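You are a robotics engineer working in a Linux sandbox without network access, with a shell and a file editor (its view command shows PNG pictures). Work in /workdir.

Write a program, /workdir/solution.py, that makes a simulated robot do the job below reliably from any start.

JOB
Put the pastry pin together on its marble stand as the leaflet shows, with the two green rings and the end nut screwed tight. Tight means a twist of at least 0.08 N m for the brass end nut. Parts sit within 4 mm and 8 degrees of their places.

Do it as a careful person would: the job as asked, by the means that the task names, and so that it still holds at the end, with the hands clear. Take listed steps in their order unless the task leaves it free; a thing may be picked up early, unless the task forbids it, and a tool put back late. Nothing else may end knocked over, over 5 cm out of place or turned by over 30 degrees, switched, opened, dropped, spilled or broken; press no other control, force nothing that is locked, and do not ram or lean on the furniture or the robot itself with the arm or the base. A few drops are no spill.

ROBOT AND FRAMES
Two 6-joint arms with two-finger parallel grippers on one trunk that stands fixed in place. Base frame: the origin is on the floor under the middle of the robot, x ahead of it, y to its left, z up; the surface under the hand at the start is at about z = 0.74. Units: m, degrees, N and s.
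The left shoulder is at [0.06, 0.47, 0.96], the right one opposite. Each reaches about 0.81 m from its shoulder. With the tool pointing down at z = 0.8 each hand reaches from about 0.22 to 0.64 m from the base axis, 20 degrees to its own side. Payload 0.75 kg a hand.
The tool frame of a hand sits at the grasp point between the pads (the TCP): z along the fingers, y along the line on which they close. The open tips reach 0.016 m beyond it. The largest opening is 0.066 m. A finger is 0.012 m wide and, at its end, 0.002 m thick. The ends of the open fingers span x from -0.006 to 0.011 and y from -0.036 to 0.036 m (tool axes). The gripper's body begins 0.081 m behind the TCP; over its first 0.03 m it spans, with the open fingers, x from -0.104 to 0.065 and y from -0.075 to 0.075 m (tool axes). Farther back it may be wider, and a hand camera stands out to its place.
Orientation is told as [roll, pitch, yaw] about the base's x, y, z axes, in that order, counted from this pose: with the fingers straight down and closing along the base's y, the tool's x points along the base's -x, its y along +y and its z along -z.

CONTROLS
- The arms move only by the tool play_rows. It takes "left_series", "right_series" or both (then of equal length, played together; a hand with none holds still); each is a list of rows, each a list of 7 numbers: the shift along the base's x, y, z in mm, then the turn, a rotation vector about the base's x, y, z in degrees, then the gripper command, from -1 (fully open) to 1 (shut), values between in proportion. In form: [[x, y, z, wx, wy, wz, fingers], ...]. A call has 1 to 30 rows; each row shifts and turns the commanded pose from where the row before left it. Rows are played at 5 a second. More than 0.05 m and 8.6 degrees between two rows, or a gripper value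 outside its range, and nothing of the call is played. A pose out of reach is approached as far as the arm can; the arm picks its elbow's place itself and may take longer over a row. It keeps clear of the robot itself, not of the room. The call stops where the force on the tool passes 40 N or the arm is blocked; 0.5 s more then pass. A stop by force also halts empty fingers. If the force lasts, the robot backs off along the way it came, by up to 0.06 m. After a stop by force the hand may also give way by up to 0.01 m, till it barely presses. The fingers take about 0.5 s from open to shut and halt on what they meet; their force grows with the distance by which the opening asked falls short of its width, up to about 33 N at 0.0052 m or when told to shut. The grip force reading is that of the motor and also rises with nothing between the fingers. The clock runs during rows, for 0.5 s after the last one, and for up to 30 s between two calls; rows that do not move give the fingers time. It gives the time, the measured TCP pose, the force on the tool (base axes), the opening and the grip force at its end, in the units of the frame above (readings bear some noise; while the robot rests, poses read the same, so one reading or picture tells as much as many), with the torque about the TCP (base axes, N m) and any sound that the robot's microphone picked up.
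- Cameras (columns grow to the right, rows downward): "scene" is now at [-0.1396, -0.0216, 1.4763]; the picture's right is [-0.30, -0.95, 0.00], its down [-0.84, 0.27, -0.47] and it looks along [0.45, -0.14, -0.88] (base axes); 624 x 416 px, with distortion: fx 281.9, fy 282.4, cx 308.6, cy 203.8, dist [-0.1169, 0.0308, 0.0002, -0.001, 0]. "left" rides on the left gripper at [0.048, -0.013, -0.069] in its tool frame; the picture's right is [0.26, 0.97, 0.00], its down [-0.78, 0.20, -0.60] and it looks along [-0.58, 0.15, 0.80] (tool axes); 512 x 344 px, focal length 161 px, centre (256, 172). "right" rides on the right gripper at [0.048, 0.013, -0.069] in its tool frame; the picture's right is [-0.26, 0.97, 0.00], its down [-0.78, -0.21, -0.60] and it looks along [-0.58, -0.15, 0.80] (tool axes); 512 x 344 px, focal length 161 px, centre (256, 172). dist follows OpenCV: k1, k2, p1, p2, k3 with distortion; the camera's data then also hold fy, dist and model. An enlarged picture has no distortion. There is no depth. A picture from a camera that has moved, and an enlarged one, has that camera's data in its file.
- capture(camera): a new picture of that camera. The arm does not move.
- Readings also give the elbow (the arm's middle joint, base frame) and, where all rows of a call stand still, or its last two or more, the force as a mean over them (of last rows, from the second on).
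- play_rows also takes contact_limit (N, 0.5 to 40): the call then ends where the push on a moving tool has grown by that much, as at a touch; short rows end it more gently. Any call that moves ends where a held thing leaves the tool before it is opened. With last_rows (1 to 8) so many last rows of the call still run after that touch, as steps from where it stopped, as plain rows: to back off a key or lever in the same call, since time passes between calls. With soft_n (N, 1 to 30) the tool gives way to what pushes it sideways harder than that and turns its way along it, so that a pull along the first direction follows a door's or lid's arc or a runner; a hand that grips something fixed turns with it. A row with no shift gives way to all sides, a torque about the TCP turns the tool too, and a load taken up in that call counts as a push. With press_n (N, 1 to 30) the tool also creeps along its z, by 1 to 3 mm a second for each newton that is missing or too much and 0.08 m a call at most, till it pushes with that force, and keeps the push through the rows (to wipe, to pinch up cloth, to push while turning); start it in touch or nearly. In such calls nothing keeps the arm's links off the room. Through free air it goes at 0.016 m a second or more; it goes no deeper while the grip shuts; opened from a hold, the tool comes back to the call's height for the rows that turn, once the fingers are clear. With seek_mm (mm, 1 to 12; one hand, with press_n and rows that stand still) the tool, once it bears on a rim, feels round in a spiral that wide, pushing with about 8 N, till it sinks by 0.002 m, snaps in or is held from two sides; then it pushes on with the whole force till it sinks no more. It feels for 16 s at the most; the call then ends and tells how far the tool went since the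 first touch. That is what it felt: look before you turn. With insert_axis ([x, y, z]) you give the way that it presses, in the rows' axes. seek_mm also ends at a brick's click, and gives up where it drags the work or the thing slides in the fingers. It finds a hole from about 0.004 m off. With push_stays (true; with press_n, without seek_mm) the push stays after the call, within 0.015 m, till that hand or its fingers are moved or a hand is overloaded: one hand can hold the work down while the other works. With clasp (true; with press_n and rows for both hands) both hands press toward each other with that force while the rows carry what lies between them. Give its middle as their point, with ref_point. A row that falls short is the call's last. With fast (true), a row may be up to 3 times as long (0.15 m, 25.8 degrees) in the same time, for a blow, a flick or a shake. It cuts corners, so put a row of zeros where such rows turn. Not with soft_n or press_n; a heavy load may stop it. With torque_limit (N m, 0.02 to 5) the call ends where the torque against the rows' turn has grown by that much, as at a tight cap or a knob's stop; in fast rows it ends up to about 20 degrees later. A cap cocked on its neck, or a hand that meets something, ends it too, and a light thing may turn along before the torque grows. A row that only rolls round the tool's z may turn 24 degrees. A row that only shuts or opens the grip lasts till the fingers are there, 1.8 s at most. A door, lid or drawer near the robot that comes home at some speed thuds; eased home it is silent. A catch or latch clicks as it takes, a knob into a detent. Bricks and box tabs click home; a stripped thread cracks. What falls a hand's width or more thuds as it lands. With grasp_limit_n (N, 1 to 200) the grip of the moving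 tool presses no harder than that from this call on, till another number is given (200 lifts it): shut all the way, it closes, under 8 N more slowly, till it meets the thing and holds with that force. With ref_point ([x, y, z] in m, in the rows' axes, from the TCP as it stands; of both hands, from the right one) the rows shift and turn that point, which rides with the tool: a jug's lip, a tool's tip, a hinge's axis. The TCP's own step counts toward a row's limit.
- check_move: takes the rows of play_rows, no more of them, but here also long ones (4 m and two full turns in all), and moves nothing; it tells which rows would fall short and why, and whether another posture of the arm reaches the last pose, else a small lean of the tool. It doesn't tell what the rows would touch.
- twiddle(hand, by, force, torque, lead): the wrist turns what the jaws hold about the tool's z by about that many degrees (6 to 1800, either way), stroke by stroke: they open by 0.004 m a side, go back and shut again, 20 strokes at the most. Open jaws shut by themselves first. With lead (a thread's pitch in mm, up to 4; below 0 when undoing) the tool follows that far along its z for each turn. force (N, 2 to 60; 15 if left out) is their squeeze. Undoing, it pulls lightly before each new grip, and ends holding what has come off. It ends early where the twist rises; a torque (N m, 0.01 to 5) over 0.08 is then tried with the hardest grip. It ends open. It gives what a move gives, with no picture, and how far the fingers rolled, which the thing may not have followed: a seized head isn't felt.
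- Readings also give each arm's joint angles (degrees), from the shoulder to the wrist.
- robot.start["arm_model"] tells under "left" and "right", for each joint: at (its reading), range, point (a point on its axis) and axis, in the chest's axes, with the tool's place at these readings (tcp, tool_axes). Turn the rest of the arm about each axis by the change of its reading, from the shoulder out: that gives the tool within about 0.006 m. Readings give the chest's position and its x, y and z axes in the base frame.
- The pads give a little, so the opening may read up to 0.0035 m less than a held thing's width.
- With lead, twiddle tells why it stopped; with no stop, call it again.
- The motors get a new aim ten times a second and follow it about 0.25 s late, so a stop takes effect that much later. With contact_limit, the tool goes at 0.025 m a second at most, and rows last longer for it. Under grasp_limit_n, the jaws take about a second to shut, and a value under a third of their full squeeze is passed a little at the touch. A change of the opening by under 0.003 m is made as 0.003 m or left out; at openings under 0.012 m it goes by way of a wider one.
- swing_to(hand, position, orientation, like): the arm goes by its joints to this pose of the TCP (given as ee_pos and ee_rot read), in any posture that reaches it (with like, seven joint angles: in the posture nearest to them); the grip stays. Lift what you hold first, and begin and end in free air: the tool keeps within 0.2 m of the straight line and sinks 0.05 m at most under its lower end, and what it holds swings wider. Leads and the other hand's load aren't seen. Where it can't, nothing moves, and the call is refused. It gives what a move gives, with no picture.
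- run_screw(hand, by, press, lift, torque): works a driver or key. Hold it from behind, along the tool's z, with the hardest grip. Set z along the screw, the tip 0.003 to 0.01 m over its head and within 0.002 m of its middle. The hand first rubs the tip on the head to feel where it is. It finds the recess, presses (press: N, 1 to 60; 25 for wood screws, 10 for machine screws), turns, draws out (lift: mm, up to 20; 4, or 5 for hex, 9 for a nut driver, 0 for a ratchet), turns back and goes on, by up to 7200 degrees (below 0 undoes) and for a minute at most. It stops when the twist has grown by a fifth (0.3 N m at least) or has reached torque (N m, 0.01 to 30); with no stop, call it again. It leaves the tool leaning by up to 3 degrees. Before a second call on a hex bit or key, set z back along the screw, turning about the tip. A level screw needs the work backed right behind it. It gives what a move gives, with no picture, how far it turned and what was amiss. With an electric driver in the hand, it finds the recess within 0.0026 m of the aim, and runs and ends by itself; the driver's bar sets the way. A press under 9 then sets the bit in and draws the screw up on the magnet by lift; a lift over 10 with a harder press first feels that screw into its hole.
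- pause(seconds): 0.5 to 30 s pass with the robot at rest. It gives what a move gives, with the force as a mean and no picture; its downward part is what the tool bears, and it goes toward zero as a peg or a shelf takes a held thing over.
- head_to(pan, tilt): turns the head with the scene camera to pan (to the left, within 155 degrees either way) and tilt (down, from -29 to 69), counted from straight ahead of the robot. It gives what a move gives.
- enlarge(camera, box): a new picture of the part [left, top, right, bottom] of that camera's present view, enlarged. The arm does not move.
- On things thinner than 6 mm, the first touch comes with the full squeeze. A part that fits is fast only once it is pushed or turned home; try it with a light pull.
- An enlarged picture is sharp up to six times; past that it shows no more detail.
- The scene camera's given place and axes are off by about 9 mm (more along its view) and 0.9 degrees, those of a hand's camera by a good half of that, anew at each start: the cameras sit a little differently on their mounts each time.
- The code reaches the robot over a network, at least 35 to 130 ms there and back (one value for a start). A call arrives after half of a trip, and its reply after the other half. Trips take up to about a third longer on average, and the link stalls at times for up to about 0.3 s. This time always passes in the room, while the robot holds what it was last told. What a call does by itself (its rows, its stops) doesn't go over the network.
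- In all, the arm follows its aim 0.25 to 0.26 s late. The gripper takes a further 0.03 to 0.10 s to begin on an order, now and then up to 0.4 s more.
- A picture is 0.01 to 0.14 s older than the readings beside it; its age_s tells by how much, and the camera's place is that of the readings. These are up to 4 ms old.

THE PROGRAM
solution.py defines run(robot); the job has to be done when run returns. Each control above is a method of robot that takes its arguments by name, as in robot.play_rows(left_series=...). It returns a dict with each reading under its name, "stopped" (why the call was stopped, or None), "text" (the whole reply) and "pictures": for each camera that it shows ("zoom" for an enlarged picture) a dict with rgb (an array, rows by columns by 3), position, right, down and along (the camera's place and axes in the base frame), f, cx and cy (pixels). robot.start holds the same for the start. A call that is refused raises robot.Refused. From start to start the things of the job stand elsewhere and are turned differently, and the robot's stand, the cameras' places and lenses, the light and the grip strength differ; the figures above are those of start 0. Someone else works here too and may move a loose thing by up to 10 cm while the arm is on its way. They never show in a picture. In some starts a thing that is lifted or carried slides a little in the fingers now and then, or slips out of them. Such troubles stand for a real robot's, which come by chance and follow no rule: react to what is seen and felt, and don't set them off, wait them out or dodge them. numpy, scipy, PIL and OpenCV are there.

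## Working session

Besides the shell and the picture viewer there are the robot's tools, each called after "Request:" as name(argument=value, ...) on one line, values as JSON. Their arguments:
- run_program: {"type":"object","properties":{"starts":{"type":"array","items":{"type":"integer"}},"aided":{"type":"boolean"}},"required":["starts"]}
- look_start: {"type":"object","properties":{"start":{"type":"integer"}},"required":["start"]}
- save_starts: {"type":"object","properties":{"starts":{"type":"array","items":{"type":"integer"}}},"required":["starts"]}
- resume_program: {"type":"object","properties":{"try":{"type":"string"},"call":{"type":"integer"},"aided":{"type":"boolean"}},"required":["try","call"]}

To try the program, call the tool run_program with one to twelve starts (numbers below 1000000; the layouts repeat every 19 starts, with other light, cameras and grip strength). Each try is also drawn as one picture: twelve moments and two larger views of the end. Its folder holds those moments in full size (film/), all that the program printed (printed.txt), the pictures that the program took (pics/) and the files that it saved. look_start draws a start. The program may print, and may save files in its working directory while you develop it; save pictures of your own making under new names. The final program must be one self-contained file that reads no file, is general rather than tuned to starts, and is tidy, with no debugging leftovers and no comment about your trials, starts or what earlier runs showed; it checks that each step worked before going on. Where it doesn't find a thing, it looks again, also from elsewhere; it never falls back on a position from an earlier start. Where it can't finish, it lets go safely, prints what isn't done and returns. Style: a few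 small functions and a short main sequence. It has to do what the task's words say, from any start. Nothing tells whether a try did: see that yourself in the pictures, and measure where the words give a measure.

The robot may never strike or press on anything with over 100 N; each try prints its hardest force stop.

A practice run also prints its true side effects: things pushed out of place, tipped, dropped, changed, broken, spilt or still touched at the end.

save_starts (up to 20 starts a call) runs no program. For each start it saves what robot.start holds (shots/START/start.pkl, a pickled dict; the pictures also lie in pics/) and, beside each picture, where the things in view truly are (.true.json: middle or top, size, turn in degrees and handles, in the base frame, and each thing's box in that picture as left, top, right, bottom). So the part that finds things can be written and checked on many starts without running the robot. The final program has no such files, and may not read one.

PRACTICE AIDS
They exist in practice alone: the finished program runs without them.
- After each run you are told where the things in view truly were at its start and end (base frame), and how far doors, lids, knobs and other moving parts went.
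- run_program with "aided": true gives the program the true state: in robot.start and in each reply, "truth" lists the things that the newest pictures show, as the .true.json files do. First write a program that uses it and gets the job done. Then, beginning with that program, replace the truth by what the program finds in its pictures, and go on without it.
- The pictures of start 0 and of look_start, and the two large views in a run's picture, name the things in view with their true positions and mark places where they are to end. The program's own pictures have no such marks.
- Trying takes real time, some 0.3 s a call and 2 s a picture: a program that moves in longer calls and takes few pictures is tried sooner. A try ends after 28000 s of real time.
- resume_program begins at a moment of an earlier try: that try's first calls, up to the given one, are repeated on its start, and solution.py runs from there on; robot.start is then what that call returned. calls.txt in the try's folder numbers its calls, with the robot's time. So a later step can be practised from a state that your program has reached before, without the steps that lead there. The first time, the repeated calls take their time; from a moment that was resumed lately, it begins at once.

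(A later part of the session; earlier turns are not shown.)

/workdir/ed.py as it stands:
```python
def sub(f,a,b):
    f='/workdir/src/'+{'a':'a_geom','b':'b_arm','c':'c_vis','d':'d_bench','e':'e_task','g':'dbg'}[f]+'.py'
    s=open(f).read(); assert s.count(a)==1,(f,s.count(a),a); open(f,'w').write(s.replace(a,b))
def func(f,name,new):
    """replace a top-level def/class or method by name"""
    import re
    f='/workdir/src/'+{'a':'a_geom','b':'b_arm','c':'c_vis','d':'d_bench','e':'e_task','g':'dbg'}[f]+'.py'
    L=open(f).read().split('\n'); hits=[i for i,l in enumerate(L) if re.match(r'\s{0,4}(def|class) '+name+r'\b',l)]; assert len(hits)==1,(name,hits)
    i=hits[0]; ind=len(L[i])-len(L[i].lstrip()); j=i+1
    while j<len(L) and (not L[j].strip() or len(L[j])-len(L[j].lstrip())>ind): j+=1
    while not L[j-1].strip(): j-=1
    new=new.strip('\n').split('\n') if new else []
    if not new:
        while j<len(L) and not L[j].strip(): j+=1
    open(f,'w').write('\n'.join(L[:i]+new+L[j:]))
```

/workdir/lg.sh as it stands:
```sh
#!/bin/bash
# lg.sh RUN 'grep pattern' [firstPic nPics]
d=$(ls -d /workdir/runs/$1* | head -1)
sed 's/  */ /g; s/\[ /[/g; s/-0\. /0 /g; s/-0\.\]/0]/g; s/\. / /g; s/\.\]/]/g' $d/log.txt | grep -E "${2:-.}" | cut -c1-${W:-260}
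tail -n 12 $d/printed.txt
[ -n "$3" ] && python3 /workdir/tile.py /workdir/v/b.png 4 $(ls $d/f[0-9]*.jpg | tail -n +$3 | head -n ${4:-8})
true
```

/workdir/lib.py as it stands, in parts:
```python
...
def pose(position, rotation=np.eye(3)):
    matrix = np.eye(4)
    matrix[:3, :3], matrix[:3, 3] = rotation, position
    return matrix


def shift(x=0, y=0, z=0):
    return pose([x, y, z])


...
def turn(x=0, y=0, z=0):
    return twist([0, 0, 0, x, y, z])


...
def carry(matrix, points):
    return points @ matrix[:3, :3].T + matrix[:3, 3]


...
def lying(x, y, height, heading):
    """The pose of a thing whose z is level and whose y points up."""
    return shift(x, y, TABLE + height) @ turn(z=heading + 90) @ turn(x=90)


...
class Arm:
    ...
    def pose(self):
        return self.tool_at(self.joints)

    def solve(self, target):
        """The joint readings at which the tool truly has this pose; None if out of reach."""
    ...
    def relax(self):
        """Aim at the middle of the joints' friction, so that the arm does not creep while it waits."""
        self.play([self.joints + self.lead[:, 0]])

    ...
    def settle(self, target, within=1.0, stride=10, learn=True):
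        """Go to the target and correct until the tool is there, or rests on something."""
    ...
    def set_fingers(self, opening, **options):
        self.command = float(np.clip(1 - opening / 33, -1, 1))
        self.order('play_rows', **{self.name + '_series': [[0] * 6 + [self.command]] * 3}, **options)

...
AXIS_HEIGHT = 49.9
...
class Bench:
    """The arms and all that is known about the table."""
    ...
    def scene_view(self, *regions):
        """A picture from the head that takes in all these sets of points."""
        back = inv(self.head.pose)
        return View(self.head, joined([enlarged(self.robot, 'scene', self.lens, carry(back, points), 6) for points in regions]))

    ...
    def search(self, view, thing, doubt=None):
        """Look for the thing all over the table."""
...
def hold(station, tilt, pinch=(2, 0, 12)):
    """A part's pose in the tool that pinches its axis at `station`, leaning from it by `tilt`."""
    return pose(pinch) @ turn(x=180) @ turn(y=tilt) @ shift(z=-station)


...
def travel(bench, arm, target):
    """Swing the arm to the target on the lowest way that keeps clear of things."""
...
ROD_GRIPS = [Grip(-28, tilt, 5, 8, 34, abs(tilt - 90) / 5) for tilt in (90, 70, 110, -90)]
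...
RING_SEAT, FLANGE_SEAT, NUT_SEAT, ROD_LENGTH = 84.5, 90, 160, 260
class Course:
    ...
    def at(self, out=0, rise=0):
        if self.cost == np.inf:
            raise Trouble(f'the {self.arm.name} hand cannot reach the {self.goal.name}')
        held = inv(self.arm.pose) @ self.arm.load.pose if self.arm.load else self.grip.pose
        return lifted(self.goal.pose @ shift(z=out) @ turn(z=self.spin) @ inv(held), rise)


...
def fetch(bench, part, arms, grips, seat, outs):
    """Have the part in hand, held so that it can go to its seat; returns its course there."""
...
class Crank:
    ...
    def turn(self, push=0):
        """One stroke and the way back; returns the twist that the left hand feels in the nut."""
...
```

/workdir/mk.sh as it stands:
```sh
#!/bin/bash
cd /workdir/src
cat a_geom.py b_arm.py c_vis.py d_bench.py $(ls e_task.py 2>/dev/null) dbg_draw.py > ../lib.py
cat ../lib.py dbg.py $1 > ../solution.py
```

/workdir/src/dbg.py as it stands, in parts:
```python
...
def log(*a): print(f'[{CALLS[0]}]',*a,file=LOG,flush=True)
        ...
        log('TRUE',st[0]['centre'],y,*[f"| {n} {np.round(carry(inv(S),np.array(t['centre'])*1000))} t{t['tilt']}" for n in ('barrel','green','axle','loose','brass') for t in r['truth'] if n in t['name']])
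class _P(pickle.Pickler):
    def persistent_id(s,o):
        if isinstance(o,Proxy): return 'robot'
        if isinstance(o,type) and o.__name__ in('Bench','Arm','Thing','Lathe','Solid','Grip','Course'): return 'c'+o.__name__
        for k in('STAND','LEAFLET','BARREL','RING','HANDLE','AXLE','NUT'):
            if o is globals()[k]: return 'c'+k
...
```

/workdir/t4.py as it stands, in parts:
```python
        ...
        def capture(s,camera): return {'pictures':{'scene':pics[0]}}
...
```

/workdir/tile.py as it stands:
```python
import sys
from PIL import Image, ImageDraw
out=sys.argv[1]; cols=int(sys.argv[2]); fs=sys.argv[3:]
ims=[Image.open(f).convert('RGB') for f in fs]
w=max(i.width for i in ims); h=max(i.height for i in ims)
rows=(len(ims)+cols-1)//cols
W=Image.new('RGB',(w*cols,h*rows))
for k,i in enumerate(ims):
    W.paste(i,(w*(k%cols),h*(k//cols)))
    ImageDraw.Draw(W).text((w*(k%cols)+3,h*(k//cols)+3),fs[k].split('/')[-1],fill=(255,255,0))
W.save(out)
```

Request:
resume_program(try="039_start39", call=176, aided=true)

```text
start 39: the program ran to its end; ended at 414 s after 76 calls; force stops 0; side effects: pin barrel is still touched; pin axle is still touched; pin ring1 is still touched; picture: runs/040_start39/film.png
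truly, at the start (base frame, m): marble pin stand middle [0.528, -0.07, 0.762], turned -90.0 degrees; pin barrel middle [0.431, -0.032, 0.781], turned 175.0 degrees; green gauge ring middle [0.463, -0.206, 0.744], turned -82.0 degrees; green gauge ring middle [0.376, -0.293, 0.744], turned 175.0 degrees; handled axle middle [0.359, -0.075, 0.766], turned 81.0 degrees; loose pin handle middle [0.38, 0.157, 0.775], turned -22.0 degrees; brass end nut middle [0.441, 0.168, 0.749], turned 117.0 degrees; orange gauge ring middle [0.525, 0.165, 0.744], turned -90.0 degrees; tamarind ball middle [0.44, 0.267, 0.755], turned -97.0 degrees; notched rest middle [0.397, -0.079, 0.754], turned -95.0 degrees; coconut tart middle [0.525, 0.267, 0.751], turned -90.0 degrees; coconut tart middle [0.44, 0.343, 0.751], turned -97.0 degrees; pink coconut square middle [0.61, 0.267, 0.754], turned -83.0 degrees; coconut drop middle [0.525, 0.343, 0.754], turned -90.0 degrees; pink coconut square middle [0.61, 0.343, 0.754], turned -83.0 degrees; orange gauge ring middle [0.525, -0.295, 0.744], turned -90.0 degrees
truly, at the end (base frame, m): marble pin stand middle [0.528, -0.07, 0.762], turned -90.0 degrees; pin barrel middle [0.528, -0.064, 0.79], turned 3.0 degrees; green gauge ring middle [0.529, -0.159, 0.777], turned -1.0 degrees; green gauge ring middle [0.526, 0.02, 0.791], turned 1.0 degrees; handled axle middle [0.528, -0.114, 0.789], turned 0.0 degrees; loose pin handle middle [0.38, 0.157, 0.775], turned -22.0 degrees; brass end nut middle [0.441, 0.168, 0.749], turned 117.0 degrees; orange gauge ring middle [0.525, 0.165, 0.744], turned -90.0 degrees; orange gauge ring middle [0.525, -0.295, 0.744], turned -90.0 degrees; notched rest middle [0.395, -0.079, 0.754], turned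 -95.0 degrees; pastry pin leaflet middle [0.692, -0.101, 0.873], turned -89.0 degrees; coconut tart middle [0.525, 0.267, 0.751], turned -90.0 degrees; pink coconut square middle [0.61, 0.267, 0.754], turned -83.0 degrees; tamarind ball middle [0.44, 0.267, 0.755], turned -97.0 degrees; coconut drop middle [0.525, 0.343, 0.754], turned -90.0 degrees; pink coconut square middle [0.61, 0.343, 0.754], turned -83.0 degrees
```

```bash
cd /workdir; W=210 ./lg.sh 040 'part|TRUE' | sed 's/TRUE [^|]*//; s/| loose.*//' | tail -32
```

```text
[182] | barrel [0 0 2] t90 | green [0 -1 -82] t90 | green [0 -1 88] t90 | axle [170 -24 -6] t90 
[214] | barrel [0 0 5] t90 | green [0 -1 -79] t90 | green [0 -1 90] t90 | axle [-4 -5 -250] t91 
[217] | barrel [0 0 5] t90 | green [0 -1 -79] t90 | green [0 -1 90] t90 | axle [-4 -4 -260] t90 
[221] | barrel [0 0 5] t90 | green [0 -1 -79] t90 | green [0 -1 90] t90 | axle [-3 -3 -234] t89 
[223] | barrel [0 0 5] t90 | green [0 -1 -79] t90 | green [0 -1 90] t90 | axle [-3 -2 -234] t89 
[224] part 1 [0.4 -0.9 0.3 0 0.1 0.1] [-9.2, -3.5, 0.3] [528.5 41.6 804.9] [1.6, -0.6, -1.2]
[225] | barrel [0 0 5] t90 | green [0 -1 -80] t90 | green [0 -1 90] t90 | axle [-3 -3 -217] t89 
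[226] part 2 [0 -0.3 0.5 0.1 0.2 -0.1] [-7.3, -3.2, 0.9] [528.5 41.6 804.9] [1.2, 0.2, -0.5]
[227] | barrel [0 0 5] t90 | green [0 -1 -80] t90 | green [0 -1 90] t90 | axle [-3 -3 -201] t89 
[228] part 3 [0.2 0.4 0.5 0.1 0.2 0 ] [-9.7, -4.1, 0.9] [528.5 41.6 805 ] [2.1, 0.3, 0.1]
[229] | barrel [0 0 5] t90 | green [0 -1 -80] t90 | green [0 -1 90] t90 | axle [-2 -3 -185] t89 
[230] part 4 [0.7 3.3 1.5 0.2 0.1 0.1] [-10.2, -4.1, 1.3] [528.4 41.5 805 ] [1.6, -0.2, 0.4]
[231] | barrel [0 0 5] t90 | green [0 -1 -80] t90 | green [0 -1 90] t90 | axle [-2 -3 -172] t89 
[232] part 5 [-0.1 1.7 1.9 0.2 -0.1 -0.1] [-9.9, -4.9, 1.0] [528.5 41.5 804.8] [2.9, -0.3, -0.5]
[233] | barrel [1 0 6] t91 | green [0 -1 -79] t91 | green [1 1 90] t91 | axle [-2 -3 -154] t88 
[234] part 6 [0 3.1 1.1 0.6 -0.2 0 ] [-11.4, -7.0, 1.7] [528 41 804.9] [1.0, 0.1, -0.8]
[235] | barrel [0 0 2] t90 | green [-1 -13 -94] t90 | green [1 0 87] t90 | axle [-1 -2 -139] t89 
[236] part 7 [0.5 2.4 1.9 0.1 -0.4 0.3] [-10.5, -5.6, 1.2] [527.8 40.7 805.1] [1.5, -0.4, -0.9]
[237] | barrel [0 0 2] t91 | green [0 -13 -92] t92 | green [1 1 87] t91 | axle [-1 -3 -121] t88 
[238] part 8 [-0.4 3.6 1.4 0.4 -0.1 -0.1] [-7.1, -4.5, 1.8] [527.7 40.5 805.2] [1.3, 0.2, 0.0]
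[239] | barrel [1 0 3] t91 | green [-1 -13 -91] t91 | green [2 1 87] t91 | axle [-1 -2 -106] t89 
[240] part 9 [-0.1 3.8 0.1 0.1 -0.1 0.1] [-10.7, -6.8, 1.5] [527.7 40.4 805.2] [1.8, -0.7, -0.1]
[241] | barrel [0 0 3] t90 | green [0 -13 -91] t91 | green [1 0 88] t90 | axle [-1 -2 -90] t89 
[242] part 10 [-0.7 2.9 0.8 0.2 -0.2 -0.2] [-10.9, -9.2, 3.7] [527.6 40.2 805.3] [1.1, 1.0, -0.3]
[243] | barrel [1 1 3] t91 | green [-1 -13 -91] t91 | green [2 2 88] t91 | axle [-1 -1 -73] t89 
[244] part 11 [-0.4 4 0.7 0.2 -0.2 -0.1] [-10.7, -8.3, 1.6] [527.3 39.9 805.4] [1.4, 0.6, -0.2]
[245] | barrel [1 1 3] t91 | green [0 -14 -91] t92 | green [2 2 88] t91 | axle [0 -1 -57] t88 
[246] part 12 [-1.4 7.6 0 0.7 -0.1 0 ] [-14.0, -11.9, 7.1] [528.1 40.9 804.8] [2.3, 0.7, -0.4]
[247] | barrel [1 0 5] t91 | green [-2 -13 -90] t88 | green [2 1 90] t91 | axle [-1 -1 -44] t89 
[252] | barrel [0 0 6] t91 | green [-1 -13 -89] t91 | green [2 1 90] t91 | axle [0 -1 -44] t89 
```

```bash
cd /workdir && f(){ W=190 ./lg.sh $1 "$2" | grep -v '^While\|^The pin\|^Not done' | sed 's/TRUE [^|]*//; s/| loose.*//; s/ < run.*//'; }; echo 27; f 039_start27 '^\[(145|16[4-9]|18[56])\] (TRUE|SEAT|f...  ?scene|settle)' ; echo 32; f 039_start32 '^\[(135|16[3-8]|18[45]|224|279|337|398)\] (TRUE|SEAT|f...  ?scene|settle)'; echo 43;  f 039_start43 '^\[(2[67][0-9]|290)\] (TRUE|SEAT|f...  ?scene ....? (axle|barrel))'; grep -n -i 'barrel' src_v1/e_task.py | head -20
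```

```text
27
[145] | barrel [0 0 4] t90 | green [0 -1 89] t90 | green [137 -46 -195] t0 | axle [162 -24 39] t90 
[164] settle right [-0.5 0.7 -0.2]0.4
[167] settle right [-0.8 0.4 -1.1]0.1 [-0.5 0 0.4]0.2
[169] f041 scene 0.76 stand[0.1 -0.1 0 0 0 0 ]
[169] f041 scene 0.8 barrel[0.2 0.2 0.4 -0.1 -0.1 0 ]
[169] f041 scene 0.8 n ring[-0.2 0 0 0 0 0 ]
[169] f041 scene 0.8 n ring[0.5 0.3 -0.1 0.1 0.1 0 ]
[169] SEATED green ring [1 -0.7 7.3] 3.5
[185] f043 scene 0.75 stand[-0.2 -0.1 0 0 0 0 ]
[185] f043 scene 0.77 barrel[-0.1 -0.3 0 -0.2 0.2 0 ]
[185] f043 scene 0.71 n ring[-0.2 0.1 -0.6 -0.1 -0.1 0 ]
[185] f043 scene 0.88 n ring[0 -0.1 -0.1 0 0 0 ]
[186] | barrel [0 0 4] t90 | green [0 -1 89] t90 | green [251 216 -380] t30 | axle [162 -24 39] t90 
32
[135] | barrel [0 0 -5] t90 | green [1 -1 80] t90 | green [111 -46 -199] t0 | axle [169 -24 13] t90 
[166] settle right [-1.7 0.3 -0.7]0.5 [0.9 0.5 2.1]0.4 [1.1 0.8 1.9]0.2 [-0.8 0 -0.3]0.2
[168] f039 scene 0.75 stand[1 0.6 0 0 0 0.9]
[168] f039 scene 0.79 barrel[-0.2 -0.3 0 0.4 -0.2 0 ]
[168] f039 scene 0.93 n ring[0.1 -0.1 0 0 -0.1 0 ]
[168] f039 scene 0.79 n ring[-0.4 -0.1 0.5 0.1 0.2 0.1]
[168] SEATED green ring [0 0.2 6.4] 3.5
[184] f041 scene 0.85 stand[-0.1 0.3 0 0 0 0 ]
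[184] f041 scene 0.87 barrel[-0.2 -0.4 -0.4 0.1 0 0 ]
[184] f041 scene 0.94 n ring[-0.2 0.2 -0.2 0.4 0.4 0 ]
[184] f041 scene 0.84 n ring[0.2 0 1 0 0 0 ]
[185] | barrel [0 0 -4] t90 | green [-1 -1 81] t90 | green [322 216 -424] t32 | axle [169 -24 16] t90 
[224] | barrel [0 0 -6] t90 | green [0 -1 79] t90 | green [-1 -1 -91] t90 | axle [169 -24 16] t90 
[279] | barrel [0 0 -5] t90 | green [-1 -1 80] t90 | green [-1 -1 -90] t90 | axle [258 236 -436] t85 
[337] | barrel [0 0 -7] t90 | green [0 -1 78] t90 | green [-1 -1 -91] t90 | axle [257 239 -435] t84 
[398] | barrel [-1 0 -42] t86 | green [-7 -38 91] t15 | green [71 -46 -133] t180 | axle [392 230 -376] t89 
43
[264] f053 scene 0.79 barrel[0 -0.1 0 0.1 0 0 ]
[264] f053 scene 0.82 axle[-8.3 0.2 0.3 0 0.4 0 ]
[270] f054 scene 0.8 barrel[0 0 0 0 0 0]
[270] f054 scene 0.89 axle[0 0 0.7 0 -1.5 0 ]
[273] f055 scene 0.89 barrel[0.1 0.1 0.1 -0.1 0.1 0 ]
[273] f055 scene 0.17 axle[2.1 -0.1 3.8 0 -8.3 0 ]
[273] SEATED axle [-0.2 -2.8 47 ] 70
[290] | barrel [0 0 -2] t90 | green [0 0 -86] t90 | green [0 -1 82] t90 | axle [37 226 -566] t89 
19:BARREL_GRIPS = [Grip(0, tilt, 5, 48, 66) for tilt in (72, 90, 108, -72, -90, -108)]
86:    parts = [thing for thing in bench.things if thing.on in (bench.stand, bench.barrel)]
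94:    parts = [thing for thing in bench.things if thing.on in (bench.stand, bench.barrel)]
113:    """A place on the barrel's axis, with its z pointing outward on that side."""
114:    return Thing('seat', place=turn(y=90 - 90 * side) @ shift(z=distance), on=bench.barrel)
129:        arm.line(pose(bench.barrel.pose[:3, 2] * arm.side * out) @ arm.pose, stride=6)
135:def lay_barrel(bench):
136:    barrel, seat = bench.barrel, Thing('seat', place=shift(y=AXIS_HEIGHT), on=bench.stand)
137:    ways = [[Course(bench, arm, goal, grip, but=[barrel]) for goal in (barrel, seat)] for arm in bench.arms for grip in BARREL_GRIPS]
147:    barrel.put(seat.pose, bench.stand)
150:    if norm(offset(barrel, seat)) > 6:
151:        raise Trouble('the barrel does not lie in the middle of the stand')
157:    course = Course(bench, arm, seat, RING_GRIP, (0, 20), but=[bench.barrel])
162:    release(arm, bench.barrel)
195:def back_up_barrel(bench):
196:    """Set the left fingertips against the left ring, so that the barrel cannot give way."""
198:    course = Course(bench, arm, seat_on(bench, 1, 93), BACKSTOP, (0, 20), but=[bench.barrel, *bench.rings])
208:    course = Course(bench, arm, seat, ROD_GRIP, (265, 46), but=[bench.barrel, *bench.rings])
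223:    axle.put(seat.pose @ shift(z=out), bench.barrel)
229:    course = Course(bench, arm, seat, HANDLE_GRIP, (0, 46), but=[bench.barrel, axle, *bench.rings])
```

```bash
cd /workdir && grep -A1 -E '^(125|130|133) ' runs/039_start43/raw.txt | sed -E 's/(left|right)_(ee_|ft_|torque|grip|grasp|elbow|mean)[^|]*\| //g; s/chest[^|]*\| //g' | cut -c1-700
```

```text
125 play_rows {'right_series': (29, [[1.3, 0.1, 1.9, -0.09, -0.32, 0.37, -0.21212121212121215], [13.9, 13.0, -1.7, 1.76, -0.45, 3.82, -0.21212121212121215]])} 
    time_s: 242.2 | left_joint angles: [52.7, 61.6, 0.0, 45.3, 15.1, 50.4, 147.3] | right_joint angles: [31.3, 41.8, 0.0, 73.2, 48.5, 51.0, -69.9] | right hand out of reach, approached as far as the arm can: row 27 (row 27: the arm would meet the other arm; short by 0.009 m and 1.0 degrees) | right joints allow a turn about the tool's z of: [0.0, -40.0] | head pan, tilt: [0.0, 50.0]
--
130 play_rows {'right_series': (28, [[0.8, -1.4, 2.4, -0.29, -0.41, 0.1, -0.21212121212121215], [0.8, -16.6, 10.8, -1.23, 1.25, -1.78, -0.21212121212121215]])} 
    time_s: 246.0 | left_joint angles: [52.5, 61.8, 0.0, 45.6, 14.9, 51.2, 148.3] | right_joint angles: [31.9, 42.6, 0.0, 72.6, 48.1, 50.4, -70.3] | right hand out of reach, approached as far as the arm can: row 2 (row 2: the arm would meet the other arm; short by 0.019 m and 2.0 degrees) | right joints allow a turn about the tool's z of: [0.0, -90.0] | head pan, tilt: [0.0, 43.0]
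--
133 play_rows {'left_series': (1, [[-0.9, 4.8, -5.6, 1.01, 1.13, 0.81, 1.0]])} 
    time_s: 248.0 | left_joint angles: [52.5, 61.9, 0.0, 45.6, 14.9, 51.2, 148.3] | left hand out of reach, approached as far as the arm can: row 1 (row 1: the arm would meet the other arm; short by 0.008 m and 2.0 degrees) | right_joint angles: [31.9, 42.7, 0.0, 72.6, 48.1, 50.4, -70.3] | left joints allow a turn about the tool's z of: [150.0, -20.0] | head pan, tilt: [0.0, 45.9]
```

```bash
cd /workdir && f(){ W=190 ./lg.sh $1 "$2" | grep -v '^While\|^The pin\|^Not done' | sed 's/TRUE [^|]*//; s/| loose.*//; s/ < run.*//'; }; f 039_start32 '^\[(22[5-9]|2[3-6][0-9]|3[4-8][0-9])\] (TRUE|SEAT|f...  ?scene [0-9.]* axle|f... right|COURSE)' | cut -c1-120;  for r in 034 035; do ./lg.sh $r 'TRUE' | grep -oE 'axle \[[^]]*\] t[0-9]+' | tr '\n' ' '; echo; done
```

```text
[225] COURSE right axle cost 9.9 spin 260 pen 0.0
[227] f049 right 0.81 right[0 0 0.1 0 0 0 ] axle[1 0.9 0 0.1 0 0 ]
[229] f050 right 0.81 right[0 0 -0.1 0 0 0 ] axle[0.4 -0.1 0 0.1 0 0.1]
[233] COURSE left pin cost 1.4 spin 280 pen 0
[240] f052 scene 0.86 axle[-0.1 0.1 1.2 0 -0.3 0 ]
[242] f053 scene 0.56 axle[-3.9 -0.3 -2.1 0 -3.2 0 ]
[245] f054 scene 0.53 axle[0.7 -0.2 -3.2 0 0.1 0 ]
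[247] f055 scene 0.72 axle[-0.2 -0.4 -5.8 0 2 0 ]
[251] f056 scene 0.78 axle[-1.3 -0.2 -2 0 0.5 0 ]
[253] f057 scene 0.74 axle[0.2 -0.1 -1 0 0 0 ]
[256] f058 scene 0.79 axle[-1.5 0 0.4 0 -0.1 0 ]
[258] f059 scene 0.62 axle[1.3 -0.1 0 0 -0.5 0 ]
[261] f060 scene 0.79 axle[1.2 0 0.4 0 -0.3 0 ]
[263] f061 scene 0.74 axle[-0.6 0 -0.3 0 0 0 ]
[352] f078 scene 0.69 axle[-0.2 0 0.4 0 0.6 0 ]
[352] COURSE right pin cost 1.3 spin 290 pen 0.0
[354] f079 scene 0.8 axle[1.6 -0.5 -7.3 0 0.6 0 ]
[359] f080 scene 0.74 axle[-0.5 -0.3 -3.5 0 0.5 0 ]
[361] f081 scene 0.7 axle[0 0 -0.7 0 0.1 0 ]
[366] f082 scene 0.8 axle[0 0 0.2 0 0.1 0 ]
[368] f083 scene 0.69 axle[-0.8 0.1 -0.3 0 0.2 0 ]
[372] f084 scene 0.77 axle[-0.1 0.1 0.8 0 0.1 0 ]
[374] f085 scene 0.76 axle[-0.4 -0.1 -0.7 0 -0.1 0 ]
[377] f086 scene 0.81 axle[2.4 0 1.2 0 -0.3 0 ]
[380] SEATED axle [12.9 2.6 83.2] 70
axle [162 -24 39] t90 axle [192 200 -400] t110 axle [162 -24 42] t90 axle [189 227 -400] t90 axle [161 -24 41] t90 axle [187 228 -400] t89 axle [184 205 -403] t107 axle [237 248 -385] t52 axle [231 223 -388] t103 axle [150 -712 98] t117 axle [150 -712 98] t117 
axle [162 -24 39] t90 axle [1 -1 -236] t90 axle [1 -1 -235] t90 axle [2 -1 -212] t90 axle [-1 1 -187] t90 axle [0 0 -163] t90 axle [1 0 -139] t90 axle [-1 0 -114] t90 axle [0 0 -90] t90 axle [1 0 -68] t90 axle [1 0 -42] t90 axle [0 -1 -42] t90 axle [0 -1 -42] t90 axle [0 -1 -42] t90 axle [0 -1 -42] t90 axle [0 -1 -42] t90 axle [0 -1 -42] t90 axle [0 0 3] t90 axle [0 0 3] t90 axle [0 0 3] t90 axle [0 0 4] t90 axle [0 0 4] t90 
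```

```bash
cd /workdir && d=runs/039_start32; python3 tile.py v/b.png 2 $d/f053.jpg $d/f055.jpg $d/f056.jpg $d/f058.jpg $d/f085.jpg $d/f086.jpg
```

```text
(no output)
```

View /workdir/v/b.png

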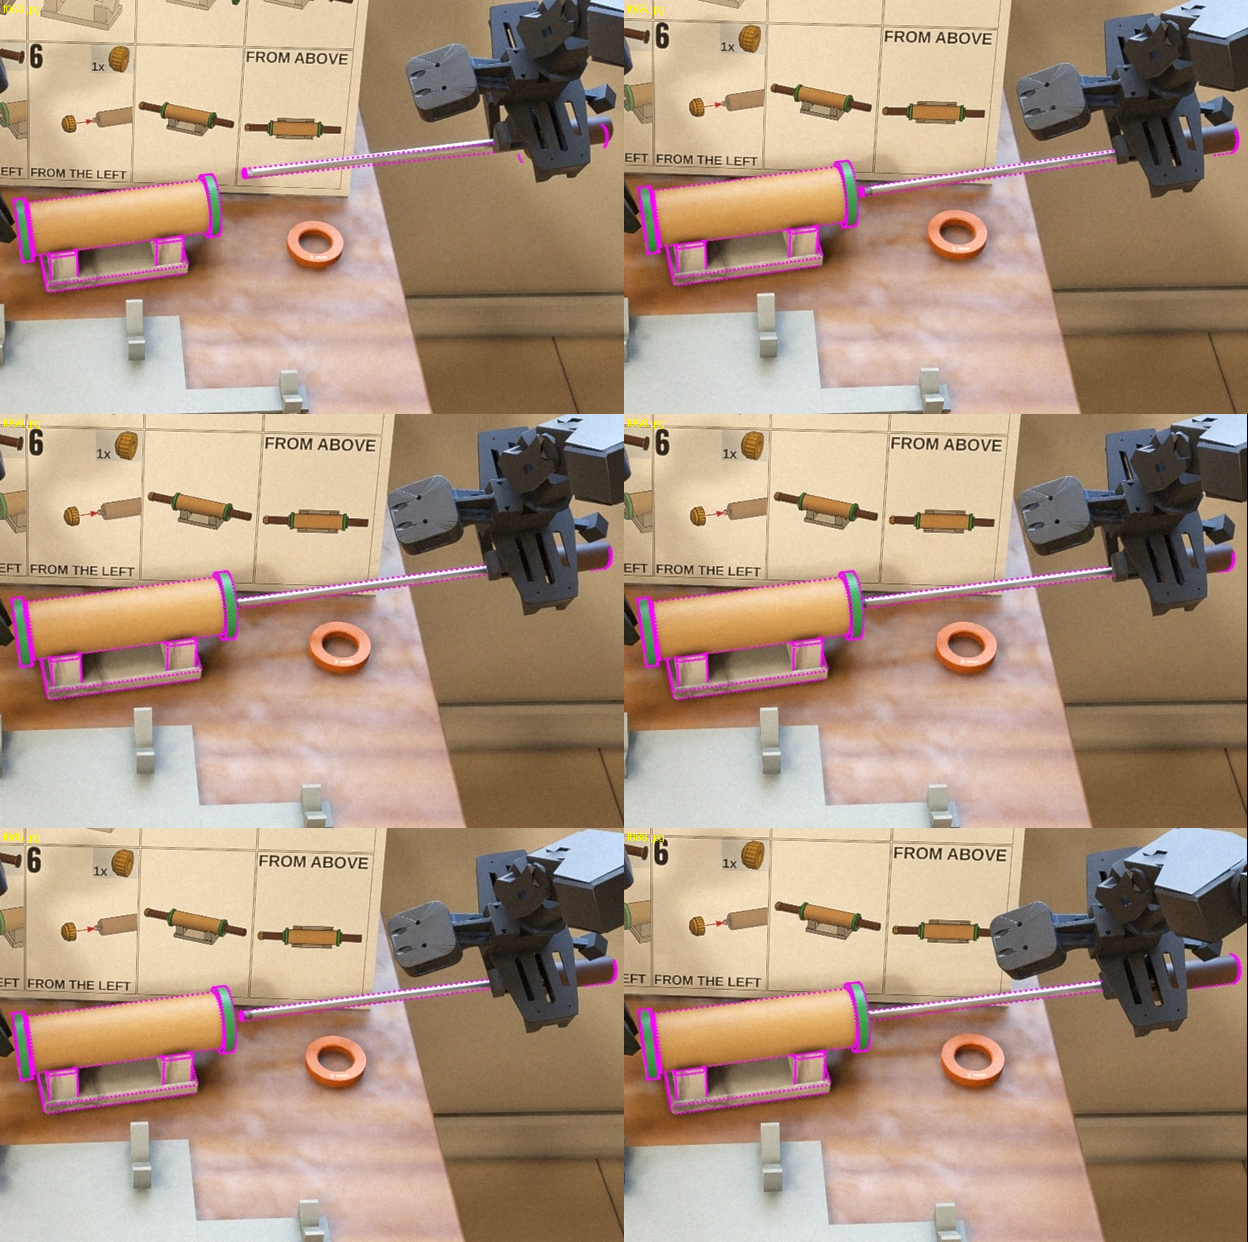

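```bash
cd /workdir && python3 - <<'E'
from ed import *
sub('g',"class _P(pickle.Pickler):",'''def load_error(bench,tag=''):
    st=[t for t in LAST if 'stand' in t['name']]
    if not st: return
    S=lying(*np.array(st[0]['centre'][:2])*1000,AXIS_HEIGHT,st[0]['yaw']%180)
    for arm in bench.arms:
        if arm.load:
            p=arm.load; key={'axle':'axle','green ring':'green','loose handle':'loose','end nut':'brass','barrel':'barrel'}[p.name]
            z=p.shape.outer[[0,-1],0].mean(); M=inv(bench.cradle.pose)@p.pose; mine=carry(M,np.array([0,0,z]))
            c=[(carry(inv(S),np.array(t['centre'])*1000),t) for t in LAST if key in t['name']]
            if c:
                true,t=min(c,key=lambda e:norm(e[0]-mine)); zw=p.pose[:3,2]
                log('ERR',tag,p.name,(true-mine).round(1),'tilt',t['tilt'],round(np.degrees(np.arccos(zw[2])),1),'yaw',t['yaw'],round(np.degrees(np.arctan2(zw[1],zw[0])),1))
_insp=Bench.inspect
def inspect(s):
    r=_insp(s); load_error(s); return r
Bench.inspect=inspect
class _P(pickle.Pickler):''')
E
cat > src/x_e.py <<'E'
RESUME='039_start32/c224'
def shot(arm,name):
    p=arm.robot.capture(camera=arm.name)['pictures'][arm.name]; cv2.imwrite(name+'.png',p['rgb'][...,::-1])
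def err(bench,tag):
    bench.scene_view(np.vstack([carry(t.pose,t.shape.corners) for t in (bench.stand,bench.axle)])); load_error(bench,tag)
def insert_axle(bench,seat):
    arm,axle=bench.right,bench.axle
    try:
        course=fetch(bench,axle,[arm],ROD_GRIPS,seat,(ROD_LENGTH+5,46)); err(bench,'picked')
        for k,(side,rise) in enumerate(((90,60),(50,45),(0,45),(0,0))):
            t=pose(bench.cradle.pose[:3,0]*side)@course.at(ROD_LENGTH+15,rise)
            travel(bench,arm,t) if not k else arm.settle(t,2)
            err(bench,f'{side} {rise}'); shot(arm,f'r{k}'); log('joints',arm.joints.round(),arm.error.round(1))
        arm.relax()
        L=bench.left; L.set_fingers(66)
        for k,(st,tilt,spin,d) in enumerate(((-60,0,0,130),(-60,20,90,130),(-60,20,-90,130))):
            t=bench.cradle.pose@shift(z=st)@turn(x=-90)@turn(z=spin)@inv(hold(0,tilt,(10,0,d)))
            log(k,L.solve(t))
            if L.solve(t) is not None: travel(bench,L,t); shot(L,f'l{k}')
    except Exception: log(traceback.format_exc())
    raise SystemExit
E
./mk.sh x_e.py
```

```text
(no output)
```

Request:
resume_program(try="039_start32", call=224, aided=true)

```text
start 32: the program ran to its end; ended at 454 s after 30 calls; force stops 0; side effects: pin axle is still touched; picture: runs/041_start32/film.png
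truly, at the start (base frame, m): marble pin stand middle [0.568, -0.005, 0.762], turned 99.0 degrees; pin barrel middle [0.466, 0.035, 0.781], turned -179.0 degrees; green gauge ring middle [0.542, 0.11, 0.744], turned 89.0 degrees; green gauge ring middle [0.486, -0.217, 0.744], turned -167.0 degrees; handled axle middle [0.399, -0.017, 0.766], turned 87.0 degrees; loose pin handle middle [0.452, 0.235, 0.775], turned -152.0 degrees; brass end nut middle [0.362, 0.23, 0.749], turned 49.0 degrees; tamarind ball middle [0.49, 0.367, 0.755], turned -97.0 degrees; orange gauge ring middle [0.575, 0.265, 0.744], turned -90.0 degrees; coconut tart middle [0.575, 0.367, 0.751], turned -90.0 degrees; coconut tart middle [0.49, 0.443, 0.751], turned -97.0 degrees; notched rest middle [0.437, -0.016, 0.754], turned -89.0 degrees; coconut drop middle [0.575, 0.443, 0.754], turned -90.0 degrees; pink coconut square middle [0.66, 0.367, 0.754], turned -83.0 degrees; pink coconut square middle [0.66, 0.443, 0.754], turned -83.0 degrees; orange gauge ring middle [0.575, -0.195, 0.744], turned -90.0 degrees
truly, at the end (base frame, m): marble pin stand middle [0.568, -0.005, 0.762], turned 99.0 degrees; pin barrel middle [0.569, -0.011, 0.79], turned 9.0 degrees; green gauge ring middle [0.556, 0.073, 0.789], turned -171.0 degrees; green gauge ring middle [0.583, -0.095, 0.789], turned -171.0 degrees; handled axle middle [0.614, -0.278, 0.795], turned -172.0 degrees; loose pin handle middle [0.407, 0.362, 0.775], turned 179.0 degrees; brass end nut middle [0.362, 0.23, 0.749], turned 49.0 degrees; orange gauge ring middle [0.575, -0.195, 0.744], turned -90.0 degrees; short divider middle [0.402, 0.625, 0.759], turned -90.0 degrees; coconut tart middle [0.49, 0.443, 0.751], turned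 -97.0 degrees; short divider middle [0.431, 0.625, 0.759], turned -90.0 degrees; pastry pin leaflet middle [0.747, -0.033, 0.873], turned -94.0 degrees; tamarind ball middle [0.49, 0.367, 0.755], turned -97.0 degrees; short divider middle [0.46, 0.625, 0.759], turned -90.0 degrees; divider rack middle [0.46, 0.625, 0.747], turned -90.0 degrees; long divider middle [0.489, 0.625, 0.759], turned -90.0 degrees
```

```bash
cd /workdir && ./lg.sh 041 'ERR|joints|^\[[0-9]*\] [0-9]|Error|File|TROUB'; d=runs/041_start32; python3 tile.py v/b.png 3 $d/r?.png $d/l?.png
```

```text
[239] ERR picked axle [-0.4 2 -3.3] tilt 90 89.1 yaw 91.0 -88.3
[241] ERR 90 60 axle [-4.6 3.7 -1.2] tilt 90 89.0 yaw -173.0 -81.3
[242] joints [13 19 108 -1 32 -84] [0.9 0.5 -0.1 -3.8 0.7 3.1 13.3 5.5 0.8 -0.1 0 -0.1 0 0 0 ]
[245] ERR 50 45 axle [-5 4.3 -0.5] tilt 91 88.9 yaw -173.0 -80.9
[246] joints [13 28 96 0 35 -86] [0.9 0.5 -0.1 -3.8 0.7 3.1 13.3 5.5 0.8 -0.1 0 -0.1 0 0 0 ]
[248] ERR 0 45 axle [-4.7 4.3 0.4] tilt 91 88.9 yaw -173.0 -81.1
[249] joints [13 36 82 0 42 -86] [0.9 0.5 -0.1 -3.8 0.7 3.1 13.3 5.5 0.8 -0.1 0 -0.1 0 0 0 ]
[251] ERR 0 0 axle [-5.5 4.2 0.3] tilt 90 89.2 yaw -172.0 -81.1
[252] joints [12 43 78 0 38 -87] [0.9 0.5 -0.1 -3.8 0.7 3.1 13.3 5.5 0.8 -0.1 0 -0.1 0 0 0 ]
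[254] 0 None
[254] 1 None
[254] 2 NoneTraceback (most recent call last):
  File "/workdir/tile.py", line 4, in <module>
    ims=[Image.open(f).convert('RGB') for f in fs]
         ~~~~~~~~~~^^^
    fp = builtins.open(filename, "rb")
FileNotFoundError: [Errno 2] No such file or directory: 'runs/041_start32/l?.png'
```

View /workdir/v/b.png

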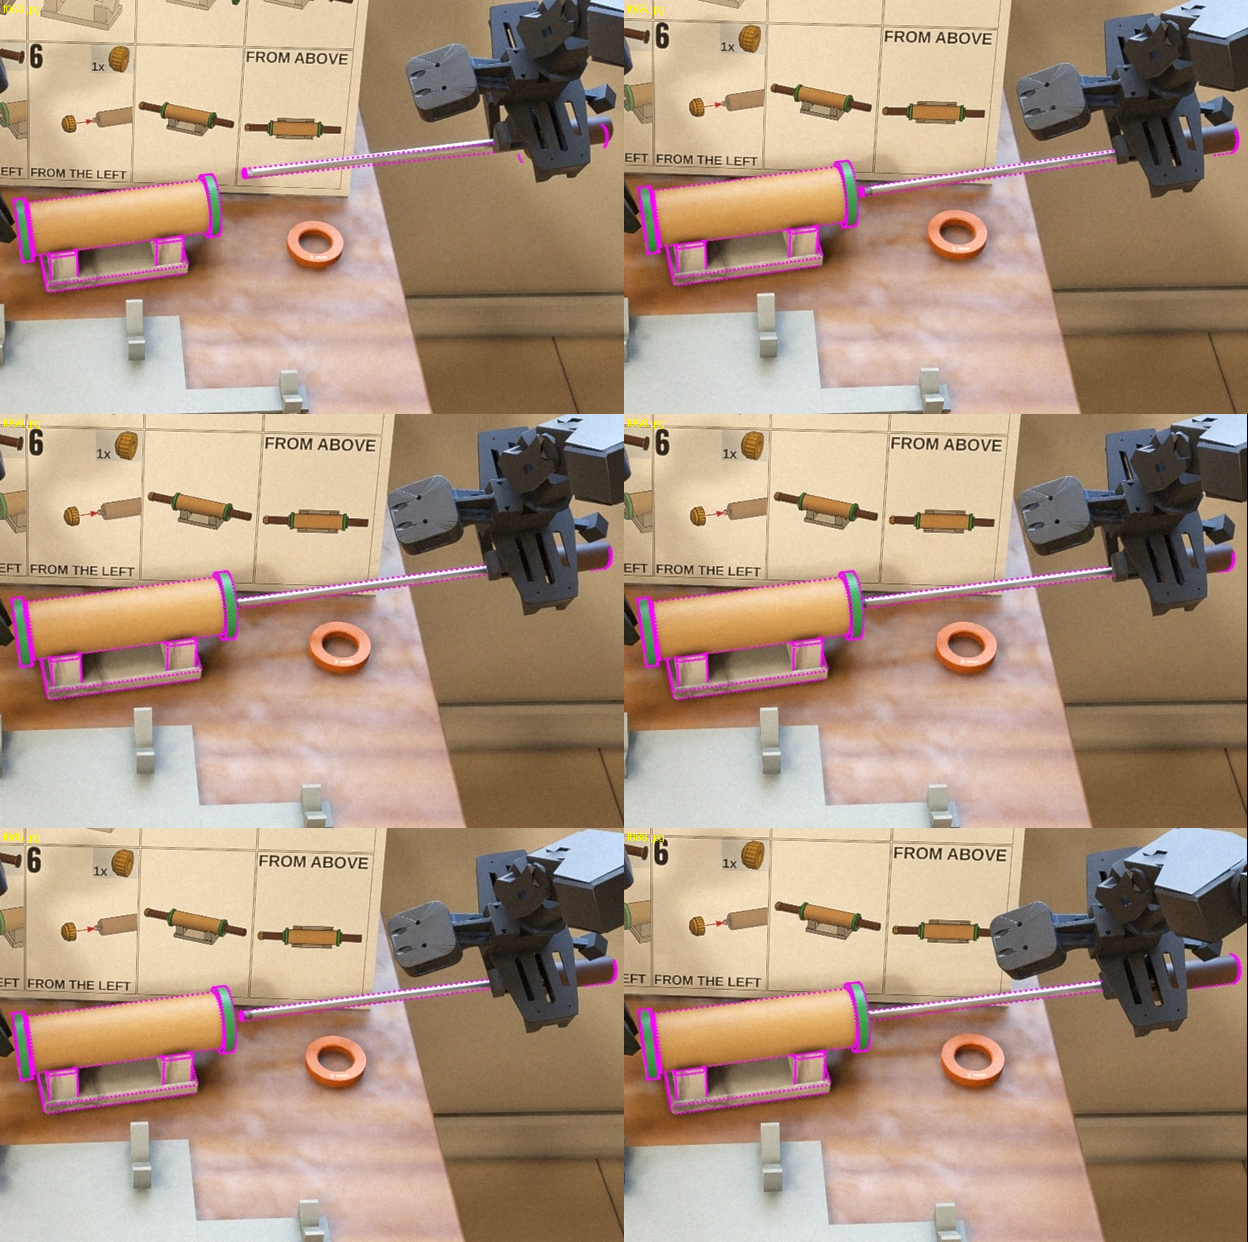

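```bash
cd /workdir && d=runs/041_start32; python3 tile.py v/b.png 2 $d/r?.png
```

```text
(no output)
```

View /workdir/v/b.png

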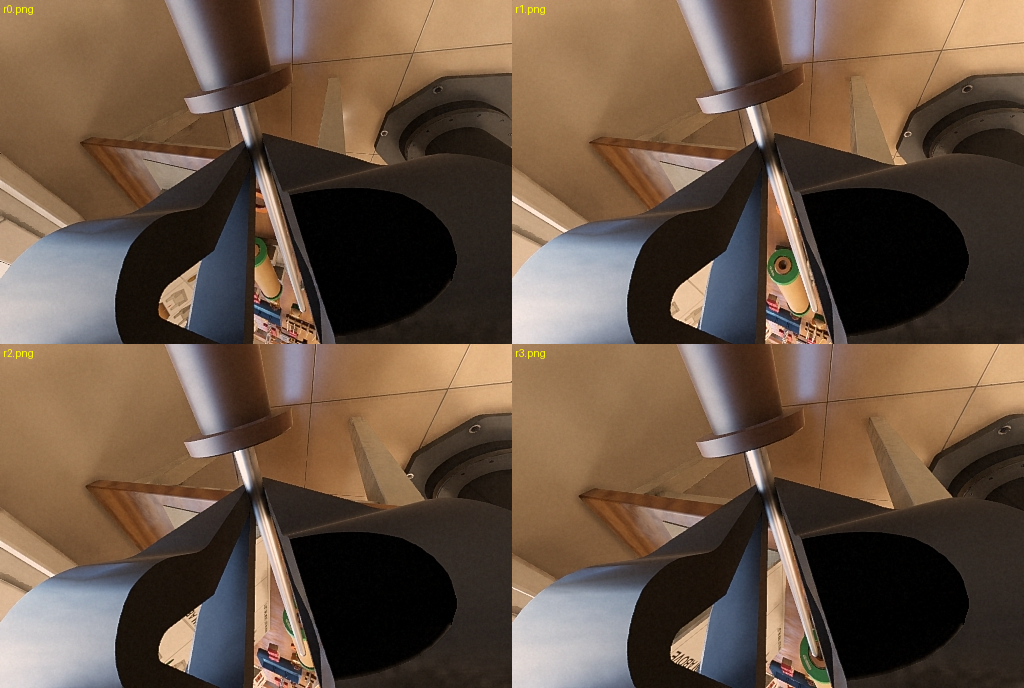

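```bash
cd /workdir && for d in runs/03[369]_start*; do echo -n "$(basename $d): "; grep -h -E 'COURSE right (axle|pin)' $d/log.txt | grep -A1 'pen [0-9]*\.[0-9]' | head -2 | cut -d' ' -f4- | tr '\n' ';'; python3 - $d <<'E'
import sys,re
for l in open(sys.argv[1]+'/log.txt'):
    if re.search(r'f\d+ right [\d.]+ right\[',l) and 'stand' not in l and 'axle' not in l and 'ring' not in l: print(l.strip()[:90]); break
else: print()
E
done
```

```text
033_start13: [8] f002 right 0.86 right[ 1.   2.6 -2.  -0.5 -0.   0.2]
033_start6: pin cost 1.1 spin 280 pen 0.0;axle cost 2.7 spin 240 pen 0.0;[8] f002 right 0.87 right[ 3.1  1.6 -0.6 -0.2  0.1 -0. ]
033_start8: pin cost 5.4 spin 260 pen 4.0;axle cost 6.1 spin 230 pen 4.0;[8] f002 right 0.92 right[-8.5 -7.5  4.   0.  -0.1  0.2]
036_start20: pin cost 1.1 spin 280 pen 0.0;axle cost 1.5 spin 270 pen 0.0;[8] f002 right 0.89 right[-1.8 -1.2  2.7 -0.3 -0.1  0.2]
036_start22: pin cost 1.1 spin 290 pen 0.0;axle cost 1.4 spin 270 pen 0.0;[8] f002 right 0.9 right[ 0.9 -3.1  4.3 -0.2  0.1  0.1]
036_start24: pin cost 1.2 spin 300 pen 0.0;axle cost 2.2 spin 270 pen 0.0;[8] f002 right 0.93 right[ 3.6 -5.5  2.4  0.1  0.1 -0. ]
036_start26: pin cost 1.0 spin 280 pen 0.0;axle cost 10.1 spin 280 pen 0.0;[8] f002 right 0.86 right[ 5.6  2.2 -0.7 -0.2  0.1 -0.1]
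039_start27: pin cost 1.2 spin 280 pen 0.0;axle cost 1.9 spin 270 pen 0.0;[8] f002 right 0.55 right[-7.7 -2.3  6.7 -0.2 -0.1 -0. ]
039_start32: pin cost 1.3 spin 290 pen 0.0;axle cost 9.9 spin 260 pen 0.0;[8] f002 right 0.9 right[-6.  -4.   7.7 -0.1  0.1  0. ]
039_start39: pin cost 1.1 spin 280 pen 0.0;axle cost 10.0 spin 290 pen 0.0;[8] f002 right 0.9 right[-0.5  5.4  6.8 -0.4  0.  -0.1]
039_start43: pin cost 1.2 spin 300 pen 0.0;axle cost 1.5 spin 260 pen 0.0;[8] f002 right 0.87 right[ 0.5 -2.8 -3.4 -0.1 -0.1  0.1]
```

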